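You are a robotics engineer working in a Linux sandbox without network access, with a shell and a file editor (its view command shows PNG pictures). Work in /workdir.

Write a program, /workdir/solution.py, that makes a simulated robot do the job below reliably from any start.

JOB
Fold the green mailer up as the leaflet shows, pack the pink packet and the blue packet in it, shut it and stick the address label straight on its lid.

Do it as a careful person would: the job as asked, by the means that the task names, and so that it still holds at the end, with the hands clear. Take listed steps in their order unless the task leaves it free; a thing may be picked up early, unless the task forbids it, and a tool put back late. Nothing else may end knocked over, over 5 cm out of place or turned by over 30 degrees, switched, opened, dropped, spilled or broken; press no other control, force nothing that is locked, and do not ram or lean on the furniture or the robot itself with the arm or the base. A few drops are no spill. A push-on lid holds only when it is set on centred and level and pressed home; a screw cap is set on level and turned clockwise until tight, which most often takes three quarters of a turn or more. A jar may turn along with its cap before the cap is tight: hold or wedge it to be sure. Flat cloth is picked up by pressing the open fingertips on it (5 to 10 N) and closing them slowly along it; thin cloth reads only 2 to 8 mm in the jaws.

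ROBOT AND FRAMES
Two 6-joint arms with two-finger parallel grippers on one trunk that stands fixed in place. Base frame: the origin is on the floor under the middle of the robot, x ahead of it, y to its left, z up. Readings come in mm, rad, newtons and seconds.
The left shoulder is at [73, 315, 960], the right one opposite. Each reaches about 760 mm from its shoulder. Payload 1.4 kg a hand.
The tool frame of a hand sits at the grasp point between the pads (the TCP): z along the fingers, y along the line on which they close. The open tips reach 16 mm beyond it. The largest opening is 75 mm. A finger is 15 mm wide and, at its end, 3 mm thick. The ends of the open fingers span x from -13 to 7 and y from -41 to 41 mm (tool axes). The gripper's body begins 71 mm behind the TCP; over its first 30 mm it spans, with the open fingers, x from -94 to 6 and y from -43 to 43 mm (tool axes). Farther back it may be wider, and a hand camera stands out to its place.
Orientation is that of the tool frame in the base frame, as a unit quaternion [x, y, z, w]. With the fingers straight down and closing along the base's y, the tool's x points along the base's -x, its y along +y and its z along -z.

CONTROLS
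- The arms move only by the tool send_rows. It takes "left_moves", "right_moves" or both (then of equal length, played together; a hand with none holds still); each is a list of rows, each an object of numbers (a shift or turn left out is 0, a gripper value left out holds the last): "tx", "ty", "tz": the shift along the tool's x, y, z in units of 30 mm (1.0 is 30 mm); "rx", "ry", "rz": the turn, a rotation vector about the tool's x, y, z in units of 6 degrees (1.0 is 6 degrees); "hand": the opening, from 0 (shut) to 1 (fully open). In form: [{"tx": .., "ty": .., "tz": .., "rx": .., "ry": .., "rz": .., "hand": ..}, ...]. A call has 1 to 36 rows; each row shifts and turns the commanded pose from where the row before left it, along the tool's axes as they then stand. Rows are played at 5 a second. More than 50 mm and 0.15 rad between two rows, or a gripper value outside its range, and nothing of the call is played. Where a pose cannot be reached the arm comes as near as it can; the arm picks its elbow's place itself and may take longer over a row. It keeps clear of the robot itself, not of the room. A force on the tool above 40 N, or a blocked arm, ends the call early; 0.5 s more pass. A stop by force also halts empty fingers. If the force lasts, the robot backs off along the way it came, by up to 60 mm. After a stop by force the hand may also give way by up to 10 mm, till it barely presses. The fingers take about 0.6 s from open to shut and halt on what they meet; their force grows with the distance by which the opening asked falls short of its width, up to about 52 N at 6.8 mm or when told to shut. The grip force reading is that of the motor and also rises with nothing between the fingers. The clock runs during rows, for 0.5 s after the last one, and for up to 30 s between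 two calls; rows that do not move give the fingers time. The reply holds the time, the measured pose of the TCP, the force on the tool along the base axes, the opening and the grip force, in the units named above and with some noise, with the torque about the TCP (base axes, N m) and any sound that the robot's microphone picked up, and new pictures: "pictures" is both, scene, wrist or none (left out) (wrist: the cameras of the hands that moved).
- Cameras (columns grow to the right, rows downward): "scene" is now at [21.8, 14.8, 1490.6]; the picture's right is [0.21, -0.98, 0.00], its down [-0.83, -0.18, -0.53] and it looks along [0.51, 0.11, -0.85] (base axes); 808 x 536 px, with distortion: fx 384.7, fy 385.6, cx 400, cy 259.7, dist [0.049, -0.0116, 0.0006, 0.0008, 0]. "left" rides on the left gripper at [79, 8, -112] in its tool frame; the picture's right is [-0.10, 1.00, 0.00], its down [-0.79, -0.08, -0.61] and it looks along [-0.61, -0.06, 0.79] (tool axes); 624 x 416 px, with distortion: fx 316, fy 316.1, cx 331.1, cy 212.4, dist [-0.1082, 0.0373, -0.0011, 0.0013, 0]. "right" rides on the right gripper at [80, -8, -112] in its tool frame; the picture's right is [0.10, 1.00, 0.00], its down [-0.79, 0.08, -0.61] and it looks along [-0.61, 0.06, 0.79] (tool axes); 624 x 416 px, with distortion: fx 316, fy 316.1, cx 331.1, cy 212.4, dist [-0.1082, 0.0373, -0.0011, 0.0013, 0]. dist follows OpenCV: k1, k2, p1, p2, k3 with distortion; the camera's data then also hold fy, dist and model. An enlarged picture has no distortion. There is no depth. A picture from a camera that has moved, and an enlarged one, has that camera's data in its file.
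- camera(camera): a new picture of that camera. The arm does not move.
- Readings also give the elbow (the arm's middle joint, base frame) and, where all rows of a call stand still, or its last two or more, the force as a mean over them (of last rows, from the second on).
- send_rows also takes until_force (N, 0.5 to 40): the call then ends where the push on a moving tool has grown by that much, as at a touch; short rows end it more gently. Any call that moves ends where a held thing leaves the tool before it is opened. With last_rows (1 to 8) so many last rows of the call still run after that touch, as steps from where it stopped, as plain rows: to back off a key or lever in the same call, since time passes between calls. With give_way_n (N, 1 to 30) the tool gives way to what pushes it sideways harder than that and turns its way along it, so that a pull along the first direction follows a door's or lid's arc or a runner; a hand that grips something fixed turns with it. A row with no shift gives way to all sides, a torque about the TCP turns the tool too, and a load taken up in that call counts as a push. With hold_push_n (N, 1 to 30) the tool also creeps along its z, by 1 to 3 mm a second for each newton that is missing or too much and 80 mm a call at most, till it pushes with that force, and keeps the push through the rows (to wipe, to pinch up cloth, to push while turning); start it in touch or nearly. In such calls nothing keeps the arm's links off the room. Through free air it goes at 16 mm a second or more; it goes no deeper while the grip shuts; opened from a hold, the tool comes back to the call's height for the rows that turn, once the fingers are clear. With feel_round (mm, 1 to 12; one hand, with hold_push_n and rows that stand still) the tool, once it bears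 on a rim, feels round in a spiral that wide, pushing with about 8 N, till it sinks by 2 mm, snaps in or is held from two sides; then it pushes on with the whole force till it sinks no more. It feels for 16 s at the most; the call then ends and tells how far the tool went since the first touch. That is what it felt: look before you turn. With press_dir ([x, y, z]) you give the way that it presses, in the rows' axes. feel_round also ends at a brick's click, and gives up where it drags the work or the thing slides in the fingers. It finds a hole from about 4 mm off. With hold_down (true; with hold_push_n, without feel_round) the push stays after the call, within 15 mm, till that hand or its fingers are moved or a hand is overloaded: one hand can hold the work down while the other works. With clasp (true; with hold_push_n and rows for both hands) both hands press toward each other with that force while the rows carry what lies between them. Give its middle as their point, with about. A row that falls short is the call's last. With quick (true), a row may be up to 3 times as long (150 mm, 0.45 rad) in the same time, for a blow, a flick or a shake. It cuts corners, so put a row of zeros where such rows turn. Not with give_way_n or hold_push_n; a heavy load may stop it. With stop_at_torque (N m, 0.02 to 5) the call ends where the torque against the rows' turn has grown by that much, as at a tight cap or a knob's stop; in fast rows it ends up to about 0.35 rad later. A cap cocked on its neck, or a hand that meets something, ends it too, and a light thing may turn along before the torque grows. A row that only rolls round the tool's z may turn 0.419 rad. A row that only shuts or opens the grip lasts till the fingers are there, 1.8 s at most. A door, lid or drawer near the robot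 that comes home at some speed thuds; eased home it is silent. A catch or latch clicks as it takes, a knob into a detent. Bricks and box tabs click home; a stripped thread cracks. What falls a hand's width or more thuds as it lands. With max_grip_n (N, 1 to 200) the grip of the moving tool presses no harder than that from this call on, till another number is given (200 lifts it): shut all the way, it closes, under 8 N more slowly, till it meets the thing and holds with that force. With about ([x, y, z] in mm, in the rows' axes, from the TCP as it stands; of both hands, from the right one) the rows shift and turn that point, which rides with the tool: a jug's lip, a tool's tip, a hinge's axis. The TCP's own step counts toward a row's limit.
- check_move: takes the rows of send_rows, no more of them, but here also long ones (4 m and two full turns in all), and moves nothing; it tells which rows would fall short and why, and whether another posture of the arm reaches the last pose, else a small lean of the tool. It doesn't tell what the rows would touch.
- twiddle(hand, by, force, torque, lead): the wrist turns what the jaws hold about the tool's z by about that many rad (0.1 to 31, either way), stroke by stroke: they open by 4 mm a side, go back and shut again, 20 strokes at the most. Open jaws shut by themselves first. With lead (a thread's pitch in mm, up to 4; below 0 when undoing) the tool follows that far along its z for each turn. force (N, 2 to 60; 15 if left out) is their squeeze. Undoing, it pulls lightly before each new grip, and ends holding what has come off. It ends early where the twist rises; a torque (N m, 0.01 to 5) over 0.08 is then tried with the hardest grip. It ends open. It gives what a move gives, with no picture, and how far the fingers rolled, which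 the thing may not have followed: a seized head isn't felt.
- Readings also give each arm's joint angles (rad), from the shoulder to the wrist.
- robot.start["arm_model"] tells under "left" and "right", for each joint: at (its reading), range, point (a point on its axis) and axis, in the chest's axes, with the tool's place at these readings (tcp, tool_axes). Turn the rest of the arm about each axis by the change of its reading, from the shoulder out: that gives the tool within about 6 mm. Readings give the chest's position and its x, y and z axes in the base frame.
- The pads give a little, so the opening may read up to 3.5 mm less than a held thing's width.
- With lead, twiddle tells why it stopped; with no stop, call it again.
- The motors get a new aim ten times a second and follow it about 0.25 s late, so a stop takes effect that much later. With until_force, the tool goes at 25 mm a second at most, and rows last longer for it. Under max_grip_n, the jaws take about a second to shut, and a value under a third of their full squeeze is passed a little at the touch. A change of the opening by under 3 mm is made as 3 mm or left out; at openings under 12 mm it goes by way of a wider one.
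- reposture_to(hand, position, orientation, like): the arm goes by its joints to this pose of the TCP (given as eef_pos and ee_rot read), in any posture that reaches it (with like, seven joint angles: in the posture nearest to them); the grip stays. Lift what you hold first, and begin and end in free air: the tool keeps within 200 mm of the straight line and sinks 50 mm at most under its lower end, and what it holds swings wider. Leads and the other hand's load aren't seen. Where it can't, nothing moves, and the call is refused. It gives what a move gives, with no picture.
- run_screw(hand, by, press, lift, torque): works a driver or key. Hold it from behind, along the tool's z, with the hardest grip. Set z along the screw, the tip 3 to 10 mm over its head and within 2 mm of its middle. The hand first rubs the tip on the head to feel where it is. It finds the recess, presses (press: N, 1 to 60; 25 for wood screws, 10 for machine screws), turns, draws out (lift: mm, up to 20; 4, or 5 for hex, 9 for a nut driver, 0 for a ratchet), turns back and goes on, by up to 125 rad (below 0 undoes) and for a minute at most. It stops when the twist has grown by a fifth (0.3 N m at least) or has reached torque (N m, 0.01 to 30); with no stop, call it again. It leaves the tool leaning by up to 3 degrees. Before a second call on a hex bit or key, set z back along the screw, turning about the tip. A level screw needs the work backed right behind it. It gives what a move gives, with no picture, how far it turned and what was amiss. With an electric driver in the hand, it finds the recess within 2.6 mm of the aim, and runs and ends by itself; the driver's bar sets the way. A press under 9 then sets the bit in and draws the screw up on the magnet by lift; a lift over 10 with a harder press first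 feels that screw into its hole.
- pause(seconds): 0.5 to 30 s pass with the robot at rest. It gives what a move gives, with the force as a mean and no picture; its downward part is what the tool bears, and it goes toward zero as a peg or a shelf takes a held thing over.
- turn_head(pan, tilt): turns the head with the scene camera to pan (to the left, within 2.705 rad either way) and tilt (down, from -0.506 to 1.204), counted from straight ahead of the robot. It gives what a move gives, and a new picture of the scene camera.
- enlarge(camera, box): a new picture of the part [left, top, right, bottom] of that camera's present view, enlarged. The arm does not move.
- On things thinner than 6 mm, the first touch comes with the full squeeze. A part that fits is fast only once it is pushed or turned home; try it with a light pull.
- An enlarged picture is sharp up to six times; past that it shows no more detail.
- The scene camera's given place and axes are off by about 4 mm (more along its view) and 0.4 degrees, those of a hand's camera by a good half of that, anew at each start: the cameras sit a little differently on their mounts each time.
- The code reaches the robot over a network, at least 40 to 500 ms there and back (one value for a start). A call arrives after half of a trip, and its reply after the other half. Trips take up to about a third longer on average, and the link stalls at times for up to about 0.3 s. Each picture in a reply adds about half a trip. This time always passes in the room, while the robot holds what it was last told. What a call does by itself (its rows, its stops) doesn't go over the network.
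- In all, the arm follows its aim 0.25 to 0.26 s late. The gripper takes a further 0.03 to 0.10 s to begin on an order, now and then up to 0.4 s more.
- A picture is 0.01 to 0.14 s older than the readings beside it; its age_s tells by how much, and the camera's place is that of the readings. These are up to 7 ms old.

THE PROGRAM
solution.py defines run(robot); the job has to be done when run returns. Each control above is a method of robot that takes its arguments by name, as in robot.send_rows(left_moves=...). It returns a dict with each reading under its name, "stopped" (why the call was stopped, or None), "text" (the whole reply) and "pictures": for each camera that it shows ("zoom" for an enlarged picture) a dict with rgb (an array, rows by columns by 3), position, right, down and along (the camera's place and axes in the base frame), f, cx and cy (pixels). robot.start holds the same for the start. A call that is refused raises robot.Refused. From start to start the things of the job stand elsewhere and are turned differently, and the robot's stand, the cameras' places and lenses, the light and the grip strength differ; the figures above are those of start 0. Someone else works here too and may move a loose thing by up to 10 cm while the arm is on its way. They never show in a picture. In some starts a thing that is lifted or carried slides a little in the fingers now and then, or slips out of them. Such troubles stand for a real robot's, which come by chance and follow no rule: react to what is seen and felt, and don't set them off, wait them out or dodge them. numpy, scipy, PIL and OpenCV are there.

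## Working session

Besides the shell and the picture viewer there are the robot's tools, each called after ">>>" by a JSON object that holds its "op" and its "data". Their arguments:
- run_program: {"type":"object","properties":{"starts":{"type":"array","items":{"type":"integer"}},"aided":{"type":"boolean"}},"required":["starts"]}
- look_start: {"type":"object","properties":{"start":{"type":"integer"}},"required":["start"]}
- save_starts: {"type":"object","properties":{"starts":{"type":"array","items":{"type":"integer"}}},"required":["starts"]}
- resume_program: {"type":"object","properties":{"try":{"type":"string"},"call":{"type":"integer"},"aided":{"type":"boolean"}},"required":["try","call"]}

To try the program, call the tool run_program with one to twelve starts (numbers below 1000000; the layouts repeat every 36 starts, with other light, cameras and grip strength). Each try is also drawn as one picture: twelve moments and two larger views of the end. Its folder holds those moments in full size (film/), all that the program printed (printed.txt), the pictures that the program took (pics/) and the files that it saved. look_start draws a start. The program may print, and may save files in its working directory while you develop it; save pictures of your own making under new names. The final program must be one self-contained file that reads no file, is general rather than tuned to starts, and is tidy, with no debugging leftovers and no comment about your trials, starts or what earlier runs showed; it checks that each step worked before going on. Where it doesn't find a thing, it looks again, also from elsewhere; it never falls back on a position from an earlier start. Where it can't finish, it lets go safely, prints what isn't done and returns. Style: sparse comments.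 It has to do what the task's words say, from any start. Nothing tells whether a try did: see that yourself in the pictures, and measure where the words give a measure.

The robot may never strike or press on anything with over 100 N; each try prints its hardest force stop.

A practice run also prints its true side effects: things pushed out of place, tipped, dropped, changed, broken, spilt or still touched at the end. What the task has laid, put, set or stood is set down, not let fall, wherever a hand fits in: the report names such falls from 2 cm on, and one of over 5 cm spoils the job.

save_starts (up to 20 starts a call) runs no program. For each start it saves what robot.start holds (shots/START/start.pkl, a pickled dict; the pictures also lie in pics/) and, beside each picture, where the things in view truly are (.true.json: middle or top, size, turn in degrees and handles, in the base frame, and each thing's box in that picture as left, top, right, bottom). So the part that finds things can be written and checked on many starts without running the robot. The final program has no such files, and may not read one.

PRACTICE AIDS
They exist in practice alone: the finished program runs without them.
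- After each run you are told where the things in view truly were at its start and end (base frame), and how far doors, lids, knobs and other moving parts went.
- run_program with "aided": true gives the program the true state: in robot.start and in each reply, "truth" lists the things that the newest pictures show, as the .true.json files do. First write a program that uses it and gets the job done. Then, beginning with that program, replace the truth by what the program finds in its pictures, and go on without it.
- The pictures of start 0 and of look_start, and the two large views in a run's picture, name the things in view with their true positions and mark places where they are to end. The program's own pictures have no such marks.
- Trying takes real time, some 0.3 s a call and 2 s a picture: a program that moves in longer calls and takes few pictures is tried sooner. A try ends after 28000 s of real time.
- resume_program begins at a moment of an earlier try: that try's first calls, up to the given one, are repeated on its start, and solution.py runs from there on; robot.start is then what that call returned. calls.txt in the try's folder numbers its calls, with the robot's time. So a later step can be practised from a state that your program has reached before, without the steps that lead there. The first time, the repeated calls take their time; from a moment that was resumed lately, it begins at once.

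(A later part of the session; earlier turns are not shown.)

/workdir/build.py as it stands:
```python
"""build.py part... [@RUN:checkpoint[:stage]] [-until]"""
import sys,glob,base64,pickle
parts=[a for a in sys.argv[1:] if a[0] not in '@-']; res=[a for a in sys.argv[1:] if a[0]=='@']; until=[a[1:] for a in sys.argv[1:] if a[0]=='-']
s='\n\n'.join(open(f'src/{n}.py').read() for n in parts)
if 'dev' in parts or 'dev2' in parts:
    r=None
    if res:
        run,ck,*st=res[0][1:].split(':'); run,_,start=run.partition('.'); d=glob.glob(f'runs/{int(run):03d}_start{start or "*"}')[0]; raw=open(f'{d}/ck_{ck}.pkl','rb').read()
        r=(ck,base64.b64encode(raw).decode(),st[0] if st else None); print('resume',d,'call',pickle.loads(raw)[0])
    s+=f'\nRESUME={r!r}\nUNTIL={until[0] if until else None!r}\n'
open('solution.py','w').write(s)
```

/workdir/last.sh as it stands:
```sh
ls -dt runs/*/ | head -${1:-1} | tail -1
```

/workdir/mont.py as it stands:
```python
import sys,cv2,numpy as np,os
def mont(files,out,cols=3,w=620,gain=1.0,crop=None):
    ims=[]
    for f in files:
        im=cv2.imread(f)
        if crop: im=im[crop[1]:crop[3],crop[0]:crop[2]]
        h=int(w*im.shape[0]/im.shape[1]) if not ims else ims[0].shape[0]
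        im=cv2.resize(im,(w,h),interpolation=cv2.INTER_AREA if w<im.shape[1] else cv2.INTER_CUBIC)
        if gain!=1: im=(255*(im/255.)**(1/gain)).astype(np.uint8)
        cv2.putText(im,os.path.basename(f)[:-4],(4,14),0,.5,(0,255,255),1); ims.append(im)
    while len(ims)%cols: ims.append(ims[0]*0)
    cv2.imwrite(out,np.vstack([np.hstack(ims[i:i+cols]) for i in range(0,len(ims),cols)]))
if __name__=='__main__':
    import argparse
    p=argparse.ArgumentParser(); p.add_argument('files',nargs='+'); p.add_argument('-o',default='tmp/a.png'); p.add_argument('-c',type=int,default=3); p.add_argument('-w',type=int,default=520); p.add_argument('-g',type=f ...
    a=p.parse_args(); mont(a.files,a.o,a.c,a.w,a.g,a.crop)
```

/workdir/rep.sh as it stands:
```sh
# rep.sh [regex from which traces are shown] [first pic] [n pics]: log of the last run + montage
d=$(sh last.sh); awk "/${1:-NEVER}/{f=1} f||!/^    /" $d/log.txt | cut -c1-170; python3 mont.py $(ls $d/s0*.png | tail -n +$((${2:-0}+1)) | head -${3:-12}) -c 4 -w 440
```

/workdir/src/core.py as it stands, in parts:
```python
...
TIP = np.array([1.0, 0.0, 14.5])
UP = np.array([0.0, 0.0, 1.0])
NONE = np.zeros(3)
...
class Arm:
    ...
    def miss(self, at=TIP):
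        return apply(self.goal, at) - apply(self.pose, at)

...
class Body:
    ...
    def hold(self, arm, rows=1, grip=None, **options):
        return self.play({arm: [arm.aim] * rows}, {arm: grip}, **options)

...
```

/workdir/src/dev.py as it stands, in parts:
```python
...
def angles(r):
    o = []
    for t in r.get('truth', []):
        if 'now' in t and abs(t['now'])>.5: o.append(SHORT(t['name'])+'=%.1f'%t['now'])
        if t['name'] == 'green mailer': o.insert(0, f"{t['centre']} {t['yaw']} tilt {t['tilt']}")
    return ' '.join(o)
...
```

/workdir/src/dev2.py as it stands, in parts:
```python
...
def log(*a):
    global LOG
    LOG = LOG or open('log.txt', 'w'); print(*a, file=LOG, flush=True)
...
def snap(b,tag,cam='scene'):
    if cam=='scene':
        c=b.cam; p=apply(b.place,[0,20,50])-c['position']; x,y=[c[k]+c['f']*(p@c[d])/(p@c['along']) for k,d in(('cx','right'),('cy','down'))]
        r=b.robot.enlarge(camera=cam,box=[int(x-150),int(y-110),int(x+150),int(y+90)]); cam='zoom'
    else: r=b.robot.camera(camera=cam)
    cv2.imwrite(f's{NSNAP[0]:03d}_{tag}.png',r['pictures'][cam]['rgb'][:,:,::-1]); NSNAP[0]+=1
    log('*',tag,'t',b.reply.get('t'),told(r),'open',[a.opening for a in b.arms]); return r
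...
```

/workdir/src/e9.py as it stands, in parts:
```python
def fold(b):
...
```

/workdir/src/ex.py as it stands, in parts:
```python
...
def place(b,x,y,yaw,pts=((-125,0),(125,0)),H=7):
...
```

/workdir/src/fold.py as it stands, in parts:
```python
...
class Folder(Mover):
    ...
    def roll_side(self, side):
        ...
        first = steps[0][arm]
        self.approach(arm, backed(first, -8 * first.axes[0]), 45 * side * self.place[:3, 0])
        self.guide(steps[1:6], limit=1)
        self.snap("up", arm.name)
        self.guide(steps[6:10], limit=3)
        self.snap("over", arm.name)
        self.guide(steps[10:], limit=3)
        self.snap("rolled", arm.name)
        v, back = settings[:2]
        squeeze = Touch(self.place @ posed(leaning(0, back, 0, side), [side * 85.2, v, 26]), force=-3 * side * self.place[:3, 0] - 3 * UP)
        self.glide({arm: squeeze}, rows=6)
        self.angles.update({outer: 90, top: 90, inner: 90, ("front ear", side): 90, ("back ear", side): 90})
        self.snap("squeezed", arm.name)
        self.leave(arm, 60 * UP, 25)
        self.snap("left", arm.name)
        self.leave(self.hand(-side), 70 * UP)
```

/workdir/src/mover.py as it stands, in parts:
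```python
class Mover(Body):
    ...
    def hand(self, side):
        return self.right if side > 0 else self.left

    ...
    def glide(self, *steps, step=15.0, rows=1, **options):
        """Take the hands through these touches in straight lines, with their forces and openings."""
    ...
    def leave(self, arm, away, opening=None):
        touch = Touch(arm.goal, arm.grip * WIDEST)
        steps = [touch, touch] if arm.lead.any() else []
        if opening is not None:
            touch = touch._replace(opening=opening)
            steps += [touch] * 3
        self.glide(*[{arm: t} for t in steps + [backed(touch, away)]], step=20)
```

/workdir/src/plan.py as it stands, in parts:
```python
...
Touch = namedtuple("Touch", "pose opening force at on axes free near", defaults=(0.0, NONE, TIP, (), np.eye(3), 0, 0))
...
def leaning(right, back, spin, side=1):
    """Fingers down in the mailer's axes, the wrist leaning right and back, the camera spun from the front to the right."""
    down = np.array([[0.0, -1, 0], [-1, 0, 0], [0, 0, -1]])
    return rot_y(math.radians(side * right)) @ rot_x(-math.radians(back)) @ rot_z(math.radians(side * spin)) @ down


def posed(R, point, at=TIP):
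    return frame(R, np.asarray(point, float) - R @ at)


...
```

View /workdir/tmp/a.png

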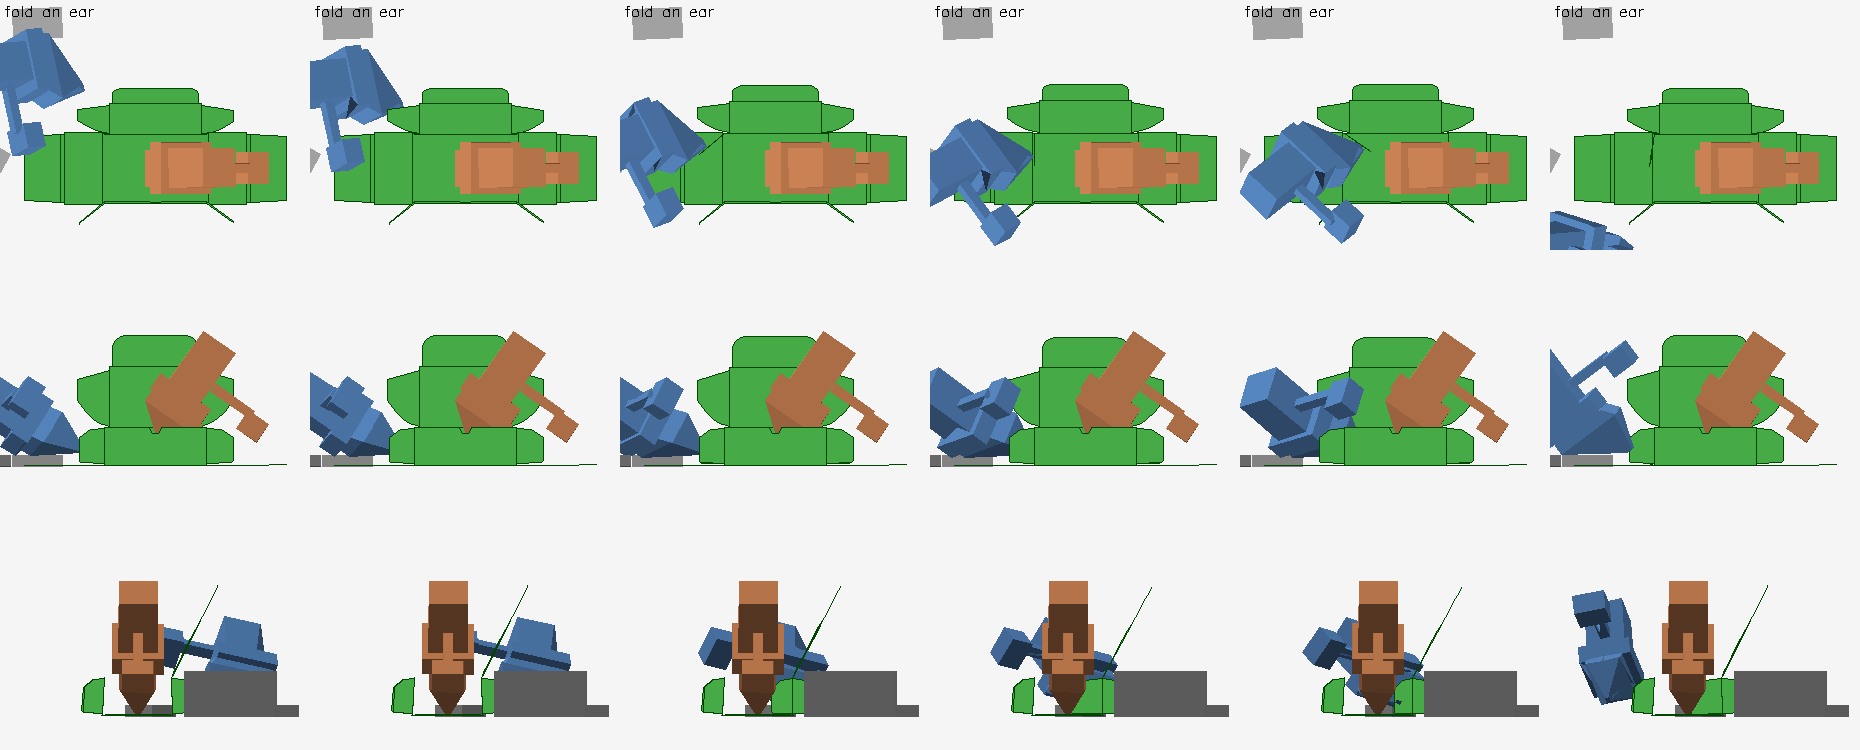

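>>> {"op": "resume_program", "data": {"try": "runs/051_start25", "call": 154, "aided": true}}

```text
start 25: the program ran to its end; ended at 560 s after 181 calls; force stops 0; side effects: order box left inner is still touched; picture: runs/052_start25/film.png
truly, at the start (base frame, mm): green mailer middle [390.0, -9.0, 742.0], turned -90.0 degrees; pink packet middle [367.0, 291.0, 749.0], turned -114.0 degrees; green mailer inside top [394.0, -9.0, 743.0], turned -90.0 degrees; blue packet middle [596.0, 221.0, 749.0], turned 99.0 degrees; address label middle [543.0, -362.0, 815.0], turned -86.0 degrees; green mailer right front ear middle [301.0, -120.0, 742.0], turned to -0.0 degrees (shut 90.0, open 0.0); green mailer right outer wall middle [390.0, -129.0, 742.0], turned to 0.0 degrees (shut 90.0, open 0.0); green mailer right wall top middle [390.0, -163.0, 742.0], turned to -0.0 degrees (shut 90.0, open 0.0); green mailer right inner wall middle [390.0, -198.0, 742.0], turned to -0.0 degrees (shut 90.0, open 0.0); green mailer front wall middle [300.0, -9.0, 742.0], turned to -0.0 degrees (shut 90.0, open 0.0); green mailer left front ear middle [301.0, 102.0, 742.0], turned to 0.0 degrees (shut 90.0, open 0.0); green mailer right back ear middle [479.0, -120.0, 742.0], turned to -0.0 degrees (shut 90.0, open 0.0); green mailer left wall top middle [390.0, 146.0, 742.0], turned to -0.0 degrees (shut 90.0, open 0.0); green mailer left outer wall middle [390.0, 111.0, 742.0], turned to 0.0 degrees (shut 90.0, open 0.0); green mailer left inner wall middle [390.0, 181.0, 742.0], turned to -0.0 degrees (shut 90.0, open 0.0); green mailer back wall middle [481.0, -8.0, 742.0], turned to -0.1 degrees (shut 90.0, open 0.0)
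truly, at the end (base frame, mm): green mailer middle [379.0, 1.0, 741.0], turned -83.0 degrees; pink packet middle [367.0, 291.0, 749.0], turned -114.0 degrees; green mailer inside top [383.0, 2.0, 743.0], turned -83.0 degrees; blue packet middle [595.0, 222.0, 749.0], turned 98.0 degrees; green mailer left inner wall middle [368.0, 85.0, 813.0], turned to 35.3 degrees (shut 90.0, open 0.0); green mailer left wall top middle [364.0, 116.0, 800.0], turned to 63.5 degrees (shut 90.0, open 0.0); green mailer left front ear middle [335.0, 82.0, 772.0], turned to 87.0 degrees (shut 90.0, open 0.0); green mailer left outer wall middle [366.0, 104.0, 769.0], turned to 61.9 degrees (shut 90.0, open 0.0); green mailer right inner wall middle [392.0, -101.0, 817.0], turned to 34.3 degrees (shut 90.0, open 0.0); green mailer front wall middle [320.0, -6.0, 773.0], turned to 88.8 degrees (shut 90.0, open 0.0); green mailer left back ear middle [403.0, 92.0, 773.0], turned to 85.7 degrees (shut 90.0, open 0.0); green mailer back wall middle [440.0, 9.0, 773.0], turned to 86.3 degrees (shut 90.0, open 0.0); green mailer right front ear middle [357.0, -89.0, 772.0], turned to 85.7 degrees (shut 90.0, open 0.0); green mailer right back ear middle [425.0, -81.0, 773.0], turned to 85.0 degrees (shut 90.0, open 0.0); green mailer lid middle [473.0, 13.0, 853.0], turned to -29.1 degrees (shut 90.0, open 0.0); green mailer right outer wall middle [393.0, -107.0, 766.0], turned to 50.2 degrees (shut 90.0, open 0.0)
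truly, parts that move: green mailer right front ear turns from 90 (shut) to 0 (open) degrees: -0 at the start, -69.1 to 143.8 on the way, 85.7 at the end; green mailer right outer wall turns from 90 (shut) to 0 (open) degrees: 0 at the start, -1 to 90.4 on the way, 50.2 at the end; green mailer right wall top turns from 90 (shut) to 0 (open) degrees: -0 at the start, -0 to 95.3 on the way, 55.1 at the end; green mailer right inner wall turns from 90 (shut) to 0 (open) degrees: -0 at the start, -0 to 67.1 on the way, 34.3 at the end; green mailer front wall turns from 90 (shut) to 0 (open) degrees: -0 at the start, -0 to 158.2 on the way, 88.8 at the end; green mailer left front ear turns from 90 (shut) to 0 (open) degrees: 0 at the start, -69.1 to 144.2 on the way, 87 at the end; green mailer right back ear turns from 90 (shut) to 0 (open) degrees: -0 at the start, -42.5 to 144.6 on the way, 85 at the end; green mailer left wall top turns from 90 (shut) to 0 (open) degrees: -0 at the start, -0 to 98.5 on the way, 63.5 at the end
```

```bash
cd /workdir && sh rep.sh "ck sideR" 6 16
```

```text
plan hold the base [20.  35.   0.4 90. ] {} 0.0s
* look t 286.0 green [376, 0, 741] -84 tilt 0 Lbe=-42 Lfe=-39 Rbe=-42 Rfe=-36 back=92 front=93 lid=-28 open [0.0, 0.0]
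plan fold an ear [ 37.5  -7.9 -77.2 -28. ] {'left room': (10, 0), 'left fingers': (1, 1), 'left card': (7, 4), 'left joints': (8, 4)} 1.9s
* ear t 307.5 green [376, 0, 741] -84 tilt 0 Lbe=143 Lfe=-39 Rbe=-42 Rfe=-36 back=82 front=93 open [0.0, 0.0]
plan fold an ear [ 37.8   4.  -69.1  -9. ] {'left room': (9, 0), 'left joints': (10, 1), 'left fingers': (2, 1)} 1.5s
* ear t 336.1 green [376, 0, 741] -84 tilt 0 Lbe=84 Lfe=144 Rbe=-42 Rfe=-36 back=82 front=85 open [0.0, 0.0]
== ck earsR call 200 t 347.3 real 389
plan hold the base [20.  35.   0.4 90. ] {} 0.0s
* look t 360.6 green [376, 0, 741] -84 tilt 0 Lbe=84 Lfe=85 Rbe=-42 Rfe=-36 back=82 front=85 lid=-29 open [0.0, 0.0]
plan fold an ear [ 33.4  -7.8 -96.4 -25.4] {'right joints': (7, 4), 'right table': (11, 0), 'right card': (6, 1), 'right fingers': (-3, 1)} 2.0s
* ear t 380.3 green [376, 0, 741] -84 tilt 0 Lbe=84 Lfe=85 Rbe=145 Rfe=-36 back=82 front=85 open [0.0, 0.0]
plan fold an ear [ 34.2   9.3 -63.2 -29.2] {'right table': (12, 0), 'right room': (11, 0), 'right fingers': (6, 1)} 1.5s
* ear t 407.8 green [376, 0, 741] -84 tilt 0 Lbe=84 Lfe=85 Rbe=85 Rfe=144 back=82 front=86 open [0.0, 0.0]
== ck rockR call 239 t 419.3 real 504
* look t 419.3 green [376, 0, 741] -84 tilt 0 Lbe=84 Lfe=85 Rbe=85 Rfe=85 back=82 front=86 lid=-29 open [0.0, 0.0]
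plan tip the box [ 3.4 -7.4] {} 0.0s
* rocked t 438.7 green [380, -36, 814] -83 tilt 55 Lbe=84 Lfe=85 Rbe=84 Rfe=84 Ro=55 back=82 front=85 open [0.0, 2.2]
== ck sideR call 250 t 444.6 real 536
plan roll a side wall [ -5.5 -20.7  19.7  35.5   2.8  89.5] {'right fingers': (11, 0), 'hands': (11, 4)} 0.3s
* look t 456.4 green [376, 2, 741] -83 tilt 0 Lbe=84 Lfe=85 Rbe=84 Rfe=84 Ro=24 back=82 front=90 lid=-29 open [0.0, 0.0]
    r miss [0.3 1.2 0.3] F [0.8 0.  0. ] extra [0.1] read [ 2.3  1.8 -1.1]
    r miss [0.9 2.1 1. ] F [ 1.3 -0.   0. ] extra [0.2] read [ 4.2  1.  -2.8]
    r miss [-0.3  1.6  1.5] F [ 1.5  0.  -0. ] extra [0.2] read [ 1.3  1.2 -1.3]
    r miss [-0.4  0.8  4.3] F [2.2 0.  0. ] extra [0.] read [ 1.1  1.  -1.2]
    r miss [-2.9  0.2  6.3] F [ 2.3  0.  -0. ] extra [-1.] read [ 2.  -1.1  1.2]
    r miss [-1.7  0.2  6.3] F [ 2.3  0.  -0. ] extra [-1.] read [ 0.4  0.4 -1.7]
* up t 470.1 green [377, 2, 741] -83 tilt 0 Lbe=84 Lfe=85 Rbe=90 Rfe=90 Ri=9 Ro=90 Rt=11 back=82 front=88 open [0.0, 69.7]
    r miss [-2.   3.8  3. ] F [ 3.2 -0.  -0. ] extra [-0.7] read [1.4 2.5 0.9]
    r miss [2.2 3.  3.5] F [ 3.1 -0.4  0. ] extra [-0.1  0. ] read [1.9 0.1 2. ]
    r miss [1.9 2.3 3.3] F [ 3.5 -0.3  0. ] extra [ 0.3 -0.2] read [ 0.7 -0.2 -1.5]
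    r miss [-1.2  8.1  3.2] F [ 3.8  0.  -0. ] extra [0.4 0.9] read [ 2.4 -0.   0.1]
    r miss [-2.2  7.9  3.6] F [ 3.8  0.  -0. ] extra [0.3 1.9] read [3.4 0.7 0.5]
    r miss [-2.1  7.3  3.6] F [ 3.8  0.  -0. ] extra [0.2 2.7] read [1.8 1.2 0.2]
    r miss [-1.4  4.5  4.1] F [ 3.8  0.  -0. ] extra [-0.   2.7] read [2.7 1.4 0.6]
* over t 477.0 green [377, 2, 741] -83 tilt 0 Lbe=84 Lfe=85 Rbe=91 Rfe=89 Ri=9 Ro=86 Rt=86 back=82 front=88 open [0.0, 66.9]
    r miss [-0.   1.8  3.8] F [3.6 0.9 0. ] extra [0.1 0.6] read [5.3 3.2 3.3]
    r miss [ 1.5 -0.7  4.7] F [2.4 1.9 0. ] extra [0.3 0.4] read [2.5 2.7 1.7]
    r miss [ 5.5 -0.2  4. ] F [1.2 2.1 0. ] extra [1.1 0.3] read [1.  2.5 1.4]
    r miss [ 2.6 -0.8  4.2] F [1.2 2.1 0. ] extra [1.4 0.1] read [2.3 1.7 1. ]
    r miss [ 0.8 -0.5  3.5] F [1.2 2.1 0. ] extra [ 1.5 -0.1] read [2.5 2.1 0.4]
* rolled t 482.0 green [377, 2, 741] -83 tilt 0 Lbe=84 Lfe=85 Rbe=89 Rfe=89 Ri=49 Ro=89 Rt=95 back=85 front=88 open [0.0, 37.8]
* squeezed t 484.3 green [377, 2, 741] -83 tilt 0 Lbe=84 Lfe=85 Rbe=89 Rfe=90 Ri=67 Ro=89 Rt=95 back=86 front=88 open [0.0, 19.3]
* left t 487.5 green [377, 2, 741] -83 tilt 0 Lbe=84 Lfe=85 Rbe=85 Rfe=87 Ri=36 Ro=62 Rt=61 back=86 front=88 open [0.0, 25.5]
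== ck rockL call 283 t 489.9 real 620
* look t 489.9 green [377, 2, 741] -83 tilt 0 Lbe=84 Lfe=85 Rbe=85 Rfe=87 Ri=36 Ro=62 Rt=61 back=86 front=88 lid=-29 open [0.0, 25.5]
plan tip the box [15.5  8.5] {} 0.1s
* rocked t 502.1 green [374, 40, 814] -83 tilt 55 Lbe=84 Lfe=86 Lo=55 Rbe=85 Rfe=85 Ri=34 Ro=50 back=85 front=88 open [2.2, 0.0]
== ck sideL call 294 t 507.5 real 646
plan roll a side wall [-12.1 -31.8  18.2  29.7   0.   88.4] {'left room': (9, 0), 'left fingers': (3, 0), 'right fingers': (6, 4), 'right card': (-2, 4), 'hands': (-1, 4)
* look t 520.2 green [379, 1, 741] -83 tilt 0 Lbe=83 Lfe=84 Lo=22 Rbe=85 Rfe=87 Ri=34 Ro=50 Rt=55 back=85 front=91 lid=-29 open [0.0, 0.0]
    l miss [-2.6 -0.4  0.7] F [0.8 0.  0. ] extra [-0.5] read [ 2.6 -0.2  0.7]
    l miss [ 0.2 -0.7  1.9] F [ 1.3 -0.   0. ] extra [-0.5] read [ 2.7  2.1 -0.8]
    l miss [ 1.9 -1.3  2.3] F [ 1.5  0.  -0. ] extra [-0.] read [1.8 1.2 0.4]
    l miss [-1.1 -1.9  1.1] F [2.2 0.  0. ] extra [-0.4] read [ 2.  -1.1 -2.5]
    l miss [-3.  -1.4 -1.9] F [ 2.3  0.  -0. ] extra [-1.] read [ 0.8 -1.3  0.3]
    l miss [-2.  -0.3 -4.5] F [ 2.3  0.  -0. ] extra [-1.] read [ 1.4 -0.8 -0.3]
    l miss [-0.7  1.  -5.9] F [ 2.3  0.  -0. ] extra [-1.] read [2.6 0.2 0.7]
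* up t 538.2 green [379, 1, 741] -83 tilt 0 Lbe=90 Lfe=90 Li=8 Lo=90 Lt=10 Rbe=85 Rfe=86 Ri=34 Ro=50 back=85 front=89 open [69.7, 0.0]
    l miss [-1.8  5.3 -4.5] F [ 3.2 -0.  -0. ] extra [-0.7] read [ 2.   2.5 -1.7]
    l miss [ 1.2  3.9 -4.6] F [ 3.1 -0.4  0. ] extra [-0.4 -0.1] read [2.9 0.4 0.3]
    l miss [ 2.8  1.  -3.9] F [ 3.5 -0.3  0. ] extra [-0.1 -0.6] read [ 1.1  0.2 -0.3]
    l miss [ 2.   3.  -3.5] F [ 3.5 -0.3  0. ] extra [ 0.2 -0.8] read [ 1.8 -1.6  0.4]
    l miss [-4.9  9.7 -3.7] F [ 3.8  0.  -0. ] extra [-0.3 -0.1] read [ 3.9  0.3 -0.3]
    l miss [-5.7  9.7 -4.7] F [ 3.8  0.  -0. ] extra [-0.9  0.5] read [ 2.1  0.7 -1. ]
    l miss [-4.7  8.1 -4.8] F [ 3.8  0.  -0. ] extra [-1.6  0.8] read [ 1.6  0.5 -0.1]
    l miss [-4.6  8.1 -4.6] F [ 3.8  0.  -0. ] extra [-2.2  1.1] read [0.1 0.8 0.1]
    l miss [-1.7  4.8 -4.8] F [ 3.8  0.  -0. ] extra [-2.6  0.8] read [ 0.6 -0.1  0.6]
* over t 547.5 green [379, 1, 741] -83 tilt 0 Lbe=89 Lfe=89 Li=7 Lo=87 Lt=87 Rbe=85 Rfe=86 Ri=34 Ro=50 back=85 front=89 open [66.9, 0.0]
    l miss [ 2.5 -0.8 -2. ] F [3.6 0.9 0. ] extra [ 0.3 -0. ] read [ 3.3  2.6 -2.4]
    l miss [ 0.9 -0.8 -2.2] F [2.4 1.9 0. ] extra [ 0.4 -0.3] read [ 1.8  2.9 -0.6]
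    l miss [ 6.3 -1.2 -1.4] F [1.2 2.1 0. ] extra [ 1.1 -0.6] read [ 0.5  2.  -0.8]
    l miss [ 4.5 -1.2 -0.4] F [1.2 2.1 0. ] extra [ 1.6 -1. ] read [ 2.7  2.8 -0.6]
    l miss [ 0.3 -1.7 -1. ] F [1.2 2.1 0. ] extra [ 1.6 -1.5] read [ 1.   3.3 -1.2]
* rolled t 552.5 green [379, 1, 741] -83 tilt 0 Lbe=90 Lfe=90 Li=48 Lo=89 Lt=98 Rbe=85 Rfe=86 Ri=34 Ro=50 back=86 front=89 open [38.4, 0.0]
* squeezed t 554.8 green [379, 1, 741] -83 tilt 0 Lbe=89 Lfe=90 Li=64 Lo=89 Lt=97 Rbe=85 Rfe=86 Ri=34 Ro=50 back=86 front=89 open [20.2, 0.0]
* left t 557.5 green [379, 1, 741] -83 tilt 0 Lbe=86 Lfe=87 Li=35 Lo=63 Lt=63 Rbe=85 Rfe=86 Ri=34 Ro=50 back=86 front=89 open [24.9, 0.0]
* look t 560.1 green [379, 1, 741] -83 tilt 0 Lbe=86 Lfe=87 Li=35 Lo=62 Lt=64 Rbe=85 Rfe=86 Ri=34 back=86 front=89 lid=-29 open [24.9, 0.0]
== ck end call 335 t 560.1 real 729
```

View /workdir/tmp/a.png

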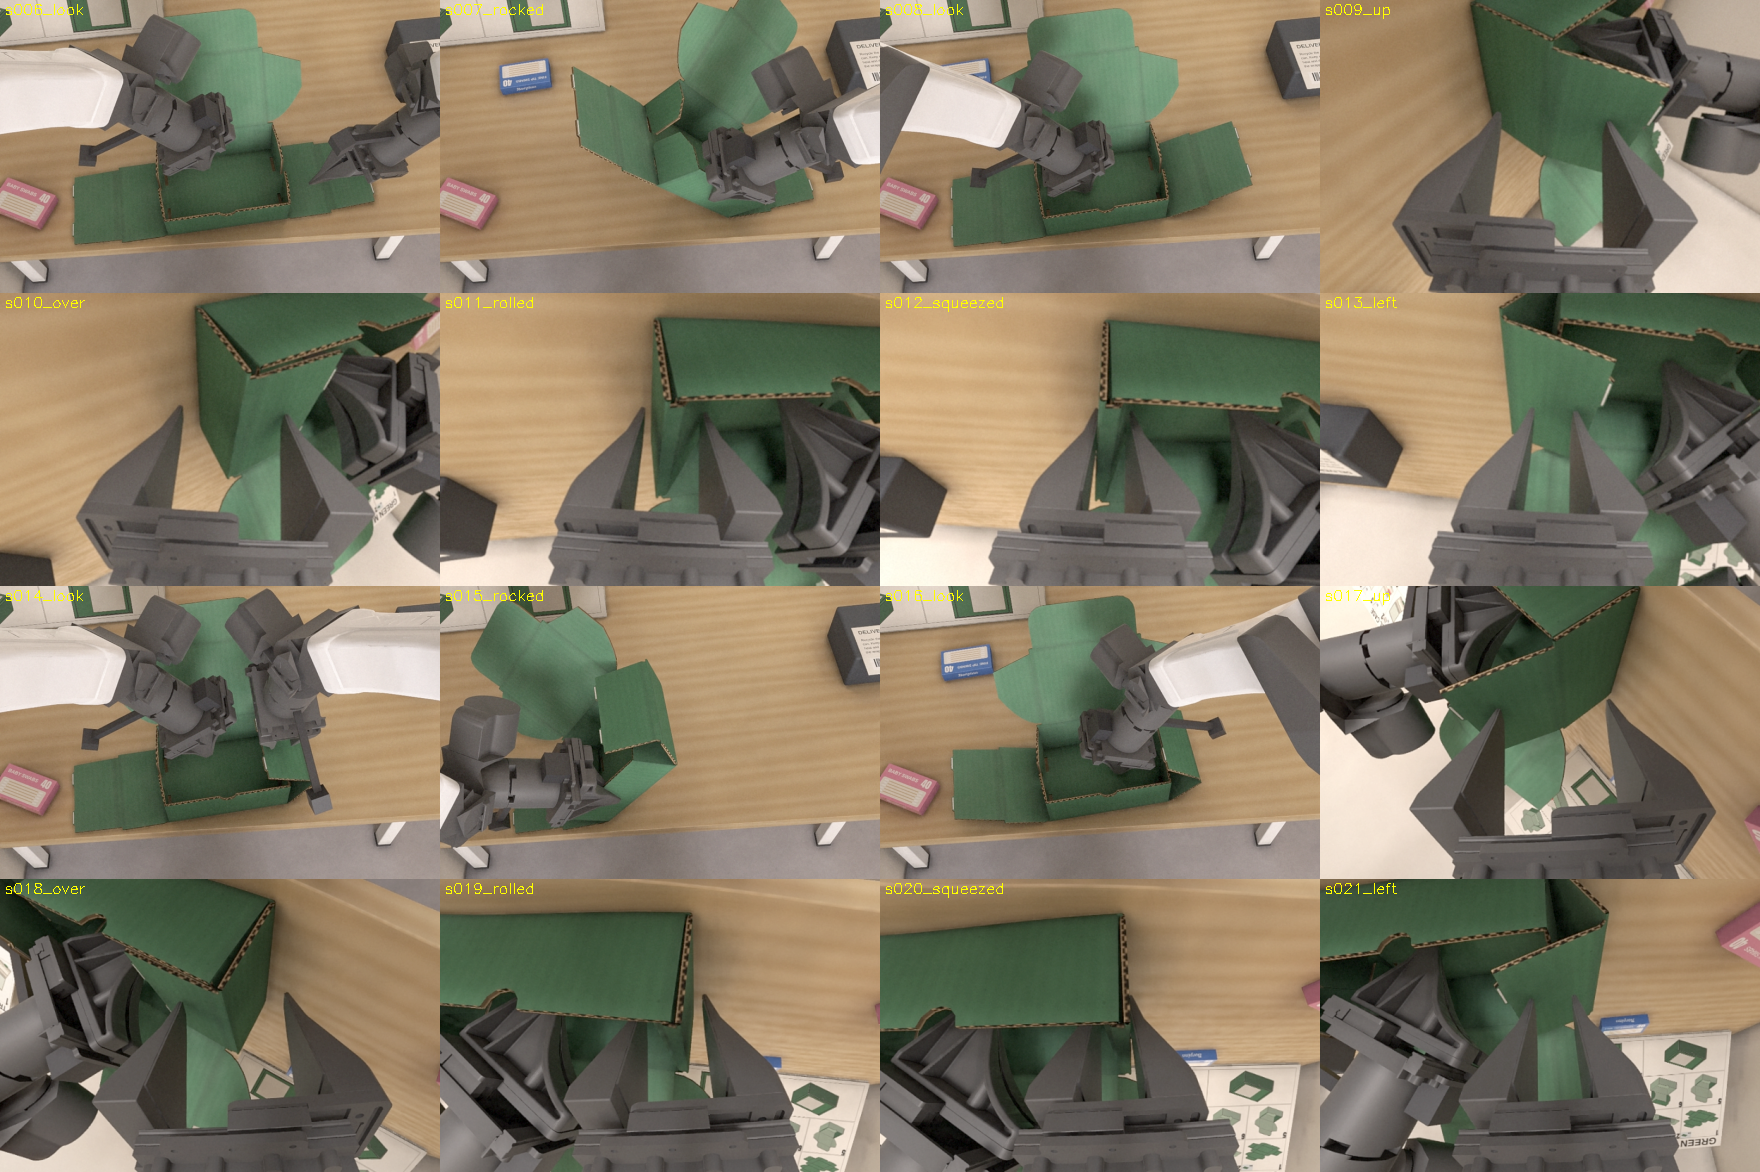

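```bash
cd /workdir
ls runs/052_start25; sed -n 1,3p runs/052_start25/calls.txt | cut -c1-300; grep -n "48[0-9]\.[0-9]" runs/052_start25/calls.txt | cut -c1-400; python3 mont.py runs/052_start25/s012_squeezed.png runs/052_start25/s020_squeezed.png runs/052_start25/s013_left.png runs/052_start25/s021_left.png -c 2 -w 900
```

```text
calls.txt
ck_earsR.pkl
ck_end.pkl
ck_rockL.pkl
ck_rockR.pkl
ck_sideL.pkl
ck_sideR.pkl
film
film.png
log.txt
pics
printed.txt
s000_look.png
s001_ear.png
s002_ear.png
s003_look.png
s004_ear.png
s005_ear.png
s006_look.png
s007_rocked.png
s008_look.png
s009_up.png
s010_over.png
s011_rolled.png
s012_squeezed.png
s013_left.png
s014_look.png
s015_rocked.png
s016_look.png
s017_up.png
s018_over.png
s019_rolled.png
s020_squeezed.png
s021_left.png
s022_look.png
solution.py
1 2.8 s send_rows
2 4.5 s send_rows
3 7.7 s send_rows
275:275 480.3 s send_rows
276:276 481.2 s send_rows
277:277 482.0 s send_rows
278:278 482.2 s camera
279:279 484.3 s send_rows
280:280 484.4 s camera
281:281 487.5 s send_rows
282:282 487.6 s camera
283:283 489.9 s send_rows
```

View /workdir/tmp/a.png

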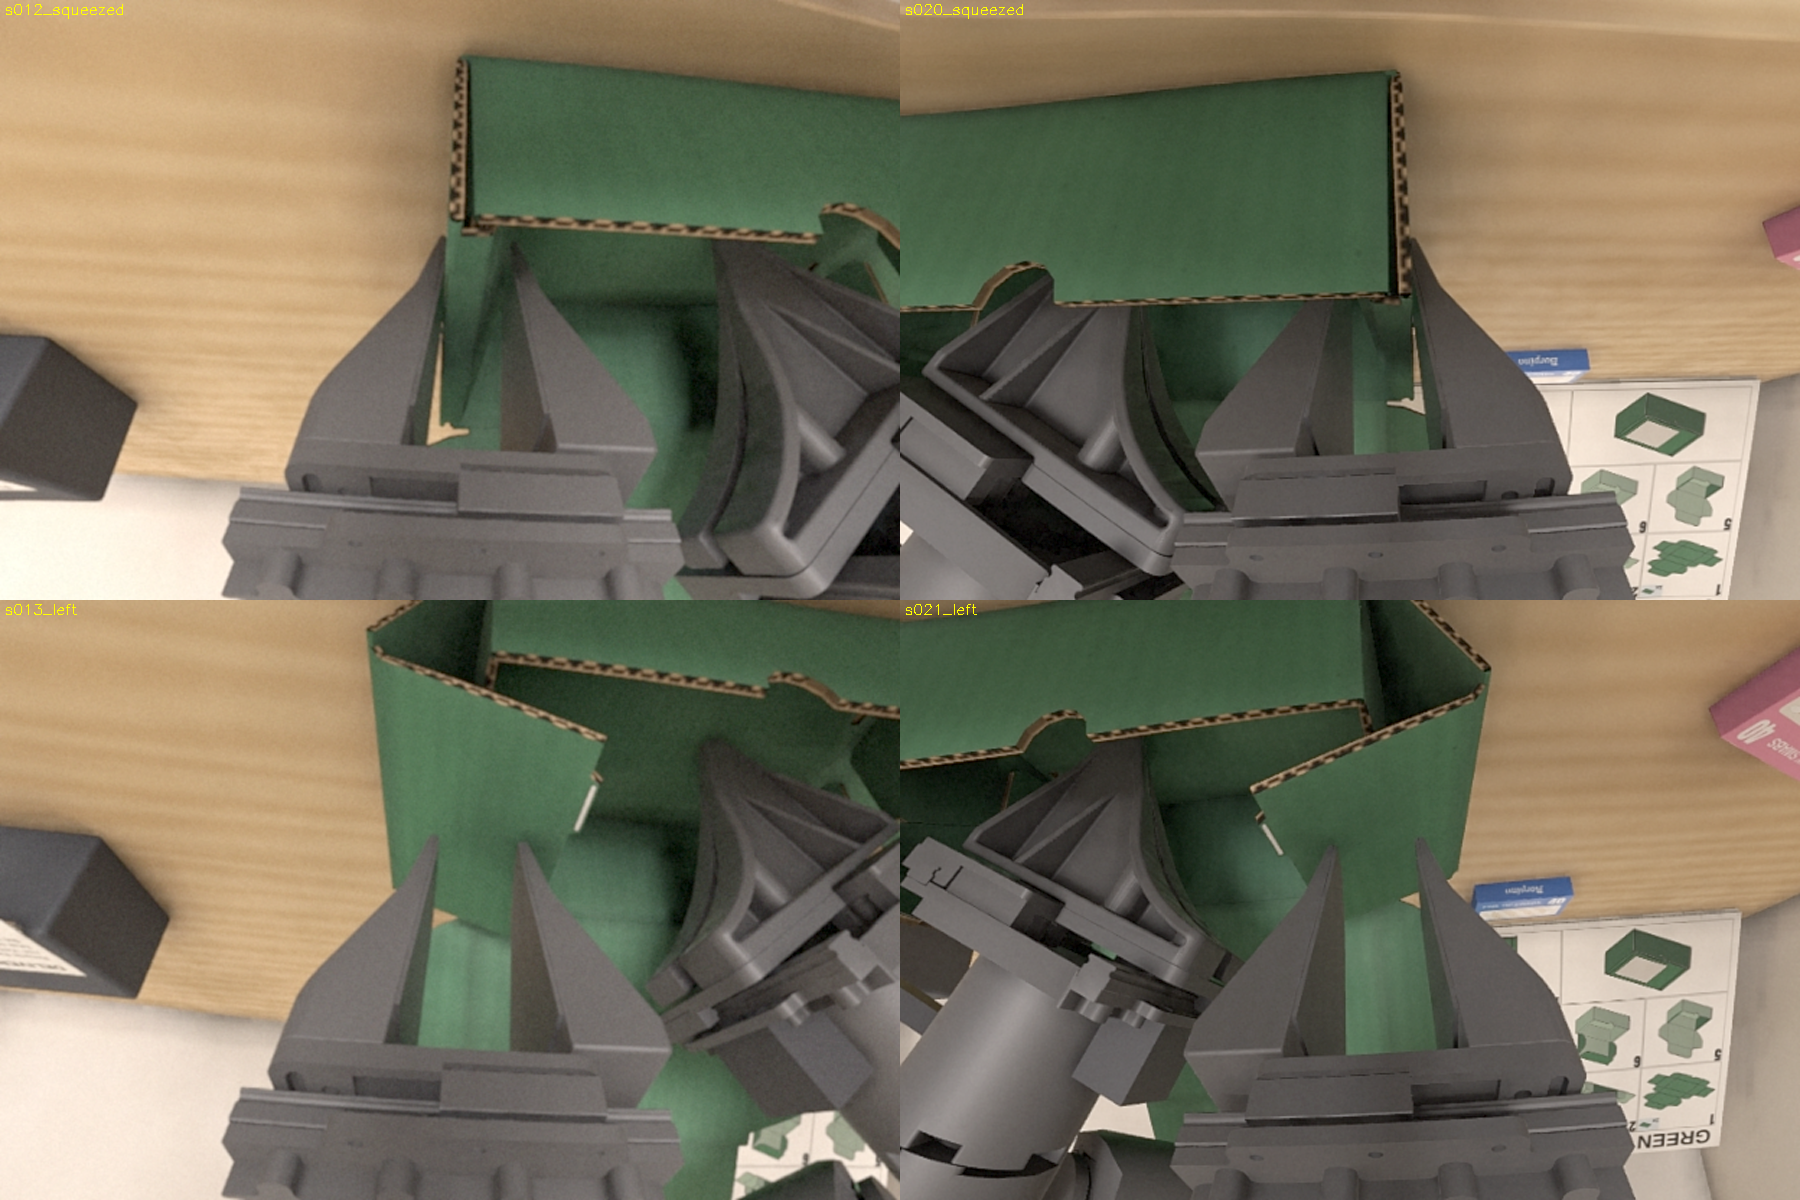

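```bash
cd /workdir && python3 - <<'E'
s=open('src/fold.py').read()
i=s.index('        v, back = settings[:2]')
s=s[:i]+'''        self.lock_side(side, *settings[:2])
        self.angles.update({outer: 90, top: 90, inner: 90, ("front ear", side): 90, ("back ear", side): 90})
        self.leave(arm, 60 * UP, 25)
        self.snap("left", arm.name)
        self.leave(self.hand(-side), 70 * UP)
'''
open('src/fold.py','w').write(s)
open('src/x1.py','w').write('''
def lock_side(b,side,v,back):
    arm=b.hand(side)
    def S(lean,o,z=26,F=NONE): return Touch(b.place@posed(leaning(lean,back,0,side),[side*90,v,z],TIP-[0,side*max(o,9)/2,0]),o,F)
    def tell(tag):
        log('   grip',b.reply[arm.name+'_grip_force'],'miss',b.place[:3,:3].T@arm.miss(),'F',b.place[:3,:3].T@arm.force); b.snap(tag,arm.name)
    b.glide({arm:S(0,0,F=-1*UP)},rows=6); log(b.reply['text'][:1500]); tell('squeeze')
    b.hold(arm,1,0); b.hold(arm,3); tell('again')
    if arm.opening>12: b.glide({arm:S(0,0,F=8*UP)},rows=4); tell('pull')
    if arm.opening>12: b.glide({arm:S(8,0,F=4*UP)},rows=4); tell('lean8')
    if arm.opening>12: b.glide({arm:S(16,0,F=4*UP)},rows=4); tell('lean16')
    b.glide({arm:S(0,0,F=-1*UP)},rows=4); tell('level')
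    b.glide({arm:S(0,0,F=-12*UP)},rows=4); tell('down')
Folder.lock_side=lock_side
''')
E
python3 build.py core blank shape plan mover fold dev2 cal25 x1 g1 @52:sideR -rockL && python3 dry.py | cut -c1-150 | tail -5
```

```text
resume runs/052_start25 call 250
   grip 0.0 miss [-0.7 -0.4 -0. ] F [ 0.1 -0.2 -2.6]
   grip 0.0 miss [-0.7 -0.4 -0. ] F [ 0.1 -0.2 -2.6]
   grip 0.0 miss [-0.7 -0.4 -0. ] F [ 0.1 -0.2 -2.6]
   grip 0.0 miss [-0.7 -0.4 -0. ] F [ 0.1 -0.2 -2.6]
== rockL 46 s
```

>>> {"op": "resume_program", "data": {"try": "runs/052_start25", "call": 250, "aided": true}}

```text
start 25: the program ran to its end; ended at 505 s after 50 calls; force stops 0; side effects: none; picture: runs/053_start25/film.png
truly, at the start (base frame, mm): green mailer middle [390.0, -9.0, 742.0], turned -90.0 degrees; pink packet middle [367.0, 291.0, 749.0], turned -114.0 degrees; green mailer inside top [394.0, -9.0, 743.0], turned -90.0 degrees; blue packet middle [596.0, 221.0, 749.0], turned 99.0 degrees; address label middle [543.0, -362.0, 815.0], turned -86.0 degrees; green mailer right front ear middle [301.0, -120.0, 742.0], turned to -0.0 degrees (shut 90.0, open 0.0); green mailer right outer wall middle [390.0, -129.0, 742.0], turned to 0.0 degrees (shut 90.0, open 0.0); green mailer right wall top middle [390.0, -163.0, 742.0], turned to -0.0 degrees (shut 90.0, open 0.0); green mailer right inner wall middle [390.0, -198.0, 742.0], turned to -0.0 degrees (shut 90.0, open 0.0); green mailer front wall middle [300.0, -9.0, 742.0], turned to -0.0 degrees (shut 90.0, open 0.0); green mailer left front ear middle [301.0, 102.0, 742.0], turned to 0.0 degrees (shut 90.0, open 0.0); green mailer right back ear middle [479.0, -120.0, 742.0], turned to -0.0 degrees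 (shut 90.0, open 0.0); green mailer left wall top middle [390.0, 146.0, 742.0], turned to -0.0 degrees (shut 90.0, open 0.0); green mailer left outer wall middle [390.0, 111.0, 742.0], turned to 0.0 degrees (shut 90.0, open 0.0); green mailer left inner wall middle [390.0, 181.0, 742.0], turned to -0.0 degrees (shut 90.0, open 0.0); green mailer back wall middle [481.0, -8.0, 742.0], turned to -0.1 degrees (shut 90.0, open 0.0)
truly, at the end (base frame, mm): green mailer middle [377.0, 1.0, 741.0], turned -83.0 degrees; pink packet middle [367.0, 291.0, 749.0], turned -114.0 degrees; green mailer inside top [381.0, 1.0, 743.0], turned -83.0 degrees; blue packet middle [595.0, 222.0, 749.0], turned 98.0 degrees; address label middle [543.0, -362.0, 815.0], turned -86.0 degrees; green mailer right wall top middle [387.0, -84.0, 805.0], turned to 76.0 degrees (shut 90.0, open 0.0); green mailer right inner wall middle [386.0, -80.0, 775.0], turned to 103.1 degrees (shut 90.0, open 0.0); green mailer right outer wall middle [387.0, -87.0, 773.0], turned to 89.7 degrees (shut 90.0, open 0.0); green mailer right front ear middle [353.0, -87.0, 773.0], turned to 89.5 degrees (shut 90.0, open 0.0); green mailer right back ear middle [422.0, -80.0, 774.0], turned to 89.5 degrees (shut 90.0, open 0.0); green mailer front wall middle [317.0, -6.0, 773.0], turned to 87.2 degrees (shut 90.0, open 0.0); green mailer back wall middle [438.0, 8.0, 773.0], turned to 85.5 degrees (shut 90.0, open 0.0); green mailer left front ear middle [333.0, 84.0, 773.0], turned to 84.7 degrees (shut 90.0, open 0.0); green mailer left back ear middle [402.0, 92.0, 774.0], turned to 84.1 degrees (shut 90.0, open 0.0); green mailer lid middle [472.0, 12.0, 852.0], turned to -29.0 degrees (shut 90.0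, open 0.0); green mailer right lid wing middle [484.0, -88.0, 853.0], turned to 1.3 degrees (shut 90.0, open 0.0)
truly, parts that move: green mailer right front ear turns from 90 (shut) to 0 (open) degrees: -0 at the start, -35.7 to 143.8 on the way, 89.5 at the end; green mailer right outer wall turns from 90 (shut) to 0 (open) degrees: 0 at the start, 0 to 90.4 on the way, 89.7 at the end; green mailer right wall top turns from 90 (shut) to 0 (open) degrees: -0 at the start, -0 to 95.2 on the way, 76 at the end; green mailer right inner wall turns from 90 (shut) to 0 (open) degrees: -0 at the start, -0 to 107.8 on the way, 103.1 at the end; green mailer front wall turns from 90 (shut) to 0 (open) degrees: -0 at the start, -0 to 93.1 on the way, 87.2 at the end; green mailer left front ear turns from 90 (shut) to 0 (open) degrees: 0 at the start, -39.1 to 144.2 on the way, 84.7 at the end; green mailer right back ear turns from 90 (shut) to 0 (open) degrees: -0 at the start, -42.5 to 144.6 on the way, 89.5 at the end; green mailer left wall top turns from 90 (shut) to 0 (open) degrees: -0 at the start, -0 to 0.1 on the way, 0.1 at the end
```

```bash
cd /workdir && sh rep.sh "rolled" 3 12
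```

```text
plan roll a side wall [ -5.5 -20.7  19.7  35.5   2.8  89.5] {'right fingers': (11, 0), 'hands': (11, 4)} 0.5s
* look t 458.3 green [376, 2, 741] -83 tilt 0 Lbe=84 Lfe=85 Rbe=84 Rfe=84 Ro=24 back=82 front=90 lid=-29 open [0.0, 0.0]
* up t 472.6 green [376, 2, 741] -83 tilt 0 Lbe=84 Lfe=85 Rbe=90 Rfe=90 Ri=9 Ro=90 Rt=10 back=82 front=88 open [0.0, 69.7]
* over t 480.9 green [377, 2, 741] -83 tilt 0 Lbe=84 Lfe=85 Rbe=92 Rfe=89 Ri=9 Ro=87 Rt=86 back=83 front=88 open [0.0, 66.9]
* rolled t 486.1 green [377, 2, 741] -83 tilt 0 Lbe=84 Lfe=85 Rbe=89 Rfe=89 Ri=48 Ro=89 Rt=95 back=85 front=88 open [0.0, 37.8]
t: 488.3
left_eef_pos: [368.3, 35.5, 754.3]
left_ee_rot: [0.622, 0.731, -0.218, 0.177]
left_wrist_force: [-1.6, 2.1, 24.6]
left_ft_torque: [-0.09, -0.05, -0.06]
left_opening: 0.0
left_grip_force: 41.5
left_joint angles: [0.586, 0.66, 0.0, 1.951, 0.201, 1.098, -0.742]
left_elbow: [210.9, 199.0, 1169.0]
right_eef_pos: [370.9, -65.4, 791.8]
right_ee_rot: [-0.074, 0.977, 0.069, 0.186]
right_wrist_force: [-3.5, -3.6, 4.5]
right_ft_torque: [0.79, 0.23, 0.03]
right_opening: 19.0
right_grip_force: 55.5
right_joint angles: [0.63, 0.48, 0.0, 2.04, 0.229, 1.648, 0.463]
right_elbow: [175.0, -216.0, 1194.1]
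right joints allow a turn about the tool's z of: [1.571, -2.618]
chest position: [-0.5, 0.0, 959.9]
chest axes: [[1.0, 0.0, 0.0004], [0.0, 1.0, 0.0], [-0.0004, 0.0, 1.0]]
head pan, tilt: [-0.047, 1.028]
   grip 55.5 miss [ 5.6  3.8 -4.4] F [ 3.1 -3.9  4.5]
* squeeze t 488.3 green [377, 2, 741] -83 tilt 0 Lbe=84 Lfe=85 Rbe=89 Rfe=90 Ri=69 Ro=89 Rt=94 back=86 front=88 open [0.0, 19.0]
   grip 54.7 miss [ 5.4  3.7 -4.4] F [ 3.9 -3.   6.6]
* again t 490.6 green [377, 2, 741] -83 tilt 0 Lbe=84 Lfe=85 Rbe=89 Rfe=90 Ri=72 Ro=89 Rt=92 back=86 front=88 open [0.0, 18.5]
   grip 53.7 miss [ 3.4  3.1 -5.2] F [ 3.2 -2.4 -3.1]
* pull t 492.3 green [377, 2, 742] -83 tilt 0 Lbe=84 Lfe=85 Rbe=89 Rfe=90 Ri=74 Ro=89 Rt=90 back=86 front=88 open [0.0, 18.2]
   grip 55.4 miss [ 0.8  3.2 -4.9] F [-1.2 -0.5  1.5]
* lean8 t 494.5 green [377, 2, 741] -83 tilt 0 Lbe=84 Lfe=85 Rbe=89 Rfe=90 Ri=100 Ro=89 Rt=73 back=86 front=88 open [0.0, 12.9]
   grip 54.9 miss [ 0.6  2.2 -5.1] F [-6.8 -0.7  1.4]
* lean16 t 496.1 green [377, 2, 741] -83 tilt 0 Lbe=84 Lfe=85 Rbe=90 Rfe=90 Ri=107 Ro=89 Rt=65 back=86 front=88 open [0.0, 14.6]
   grip 55.0 miss [-1.4  2.4 -4.5] F [ 0.9 -2.   7.1]
* level t 497.8 green [377, 2, 741] -83 tilt 0 Lbe=84 Lfe=85 Rbe=90 Rfe=90 Ri=108 Ro=90 Rt=72 back=86 front=87 open [0.0, 8.7]
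   grip 55.6 miss [ 0.6  2.3 -4.1] F [ 0.2 -0.1 15.8]
* down t 499.4 green [377, 2, 741] -83 tilt 0 Lbe=84 Lfe=85 Rbe=90 Rfe=90 Ri=108 Ro=90 Rt=73 back=86 front=87 open [0.0, 8.4]
* left t 502.3 green [377, 2, 741] -83 tilt 0 Lbe=84 Lfe=85 Rbe=90 Rfe=90 Ri=103 Ro=90 Rt=76 back=86 front=87 open [0.0, 24.4]
== ck rockL call 300 t 504.8 real 345
```

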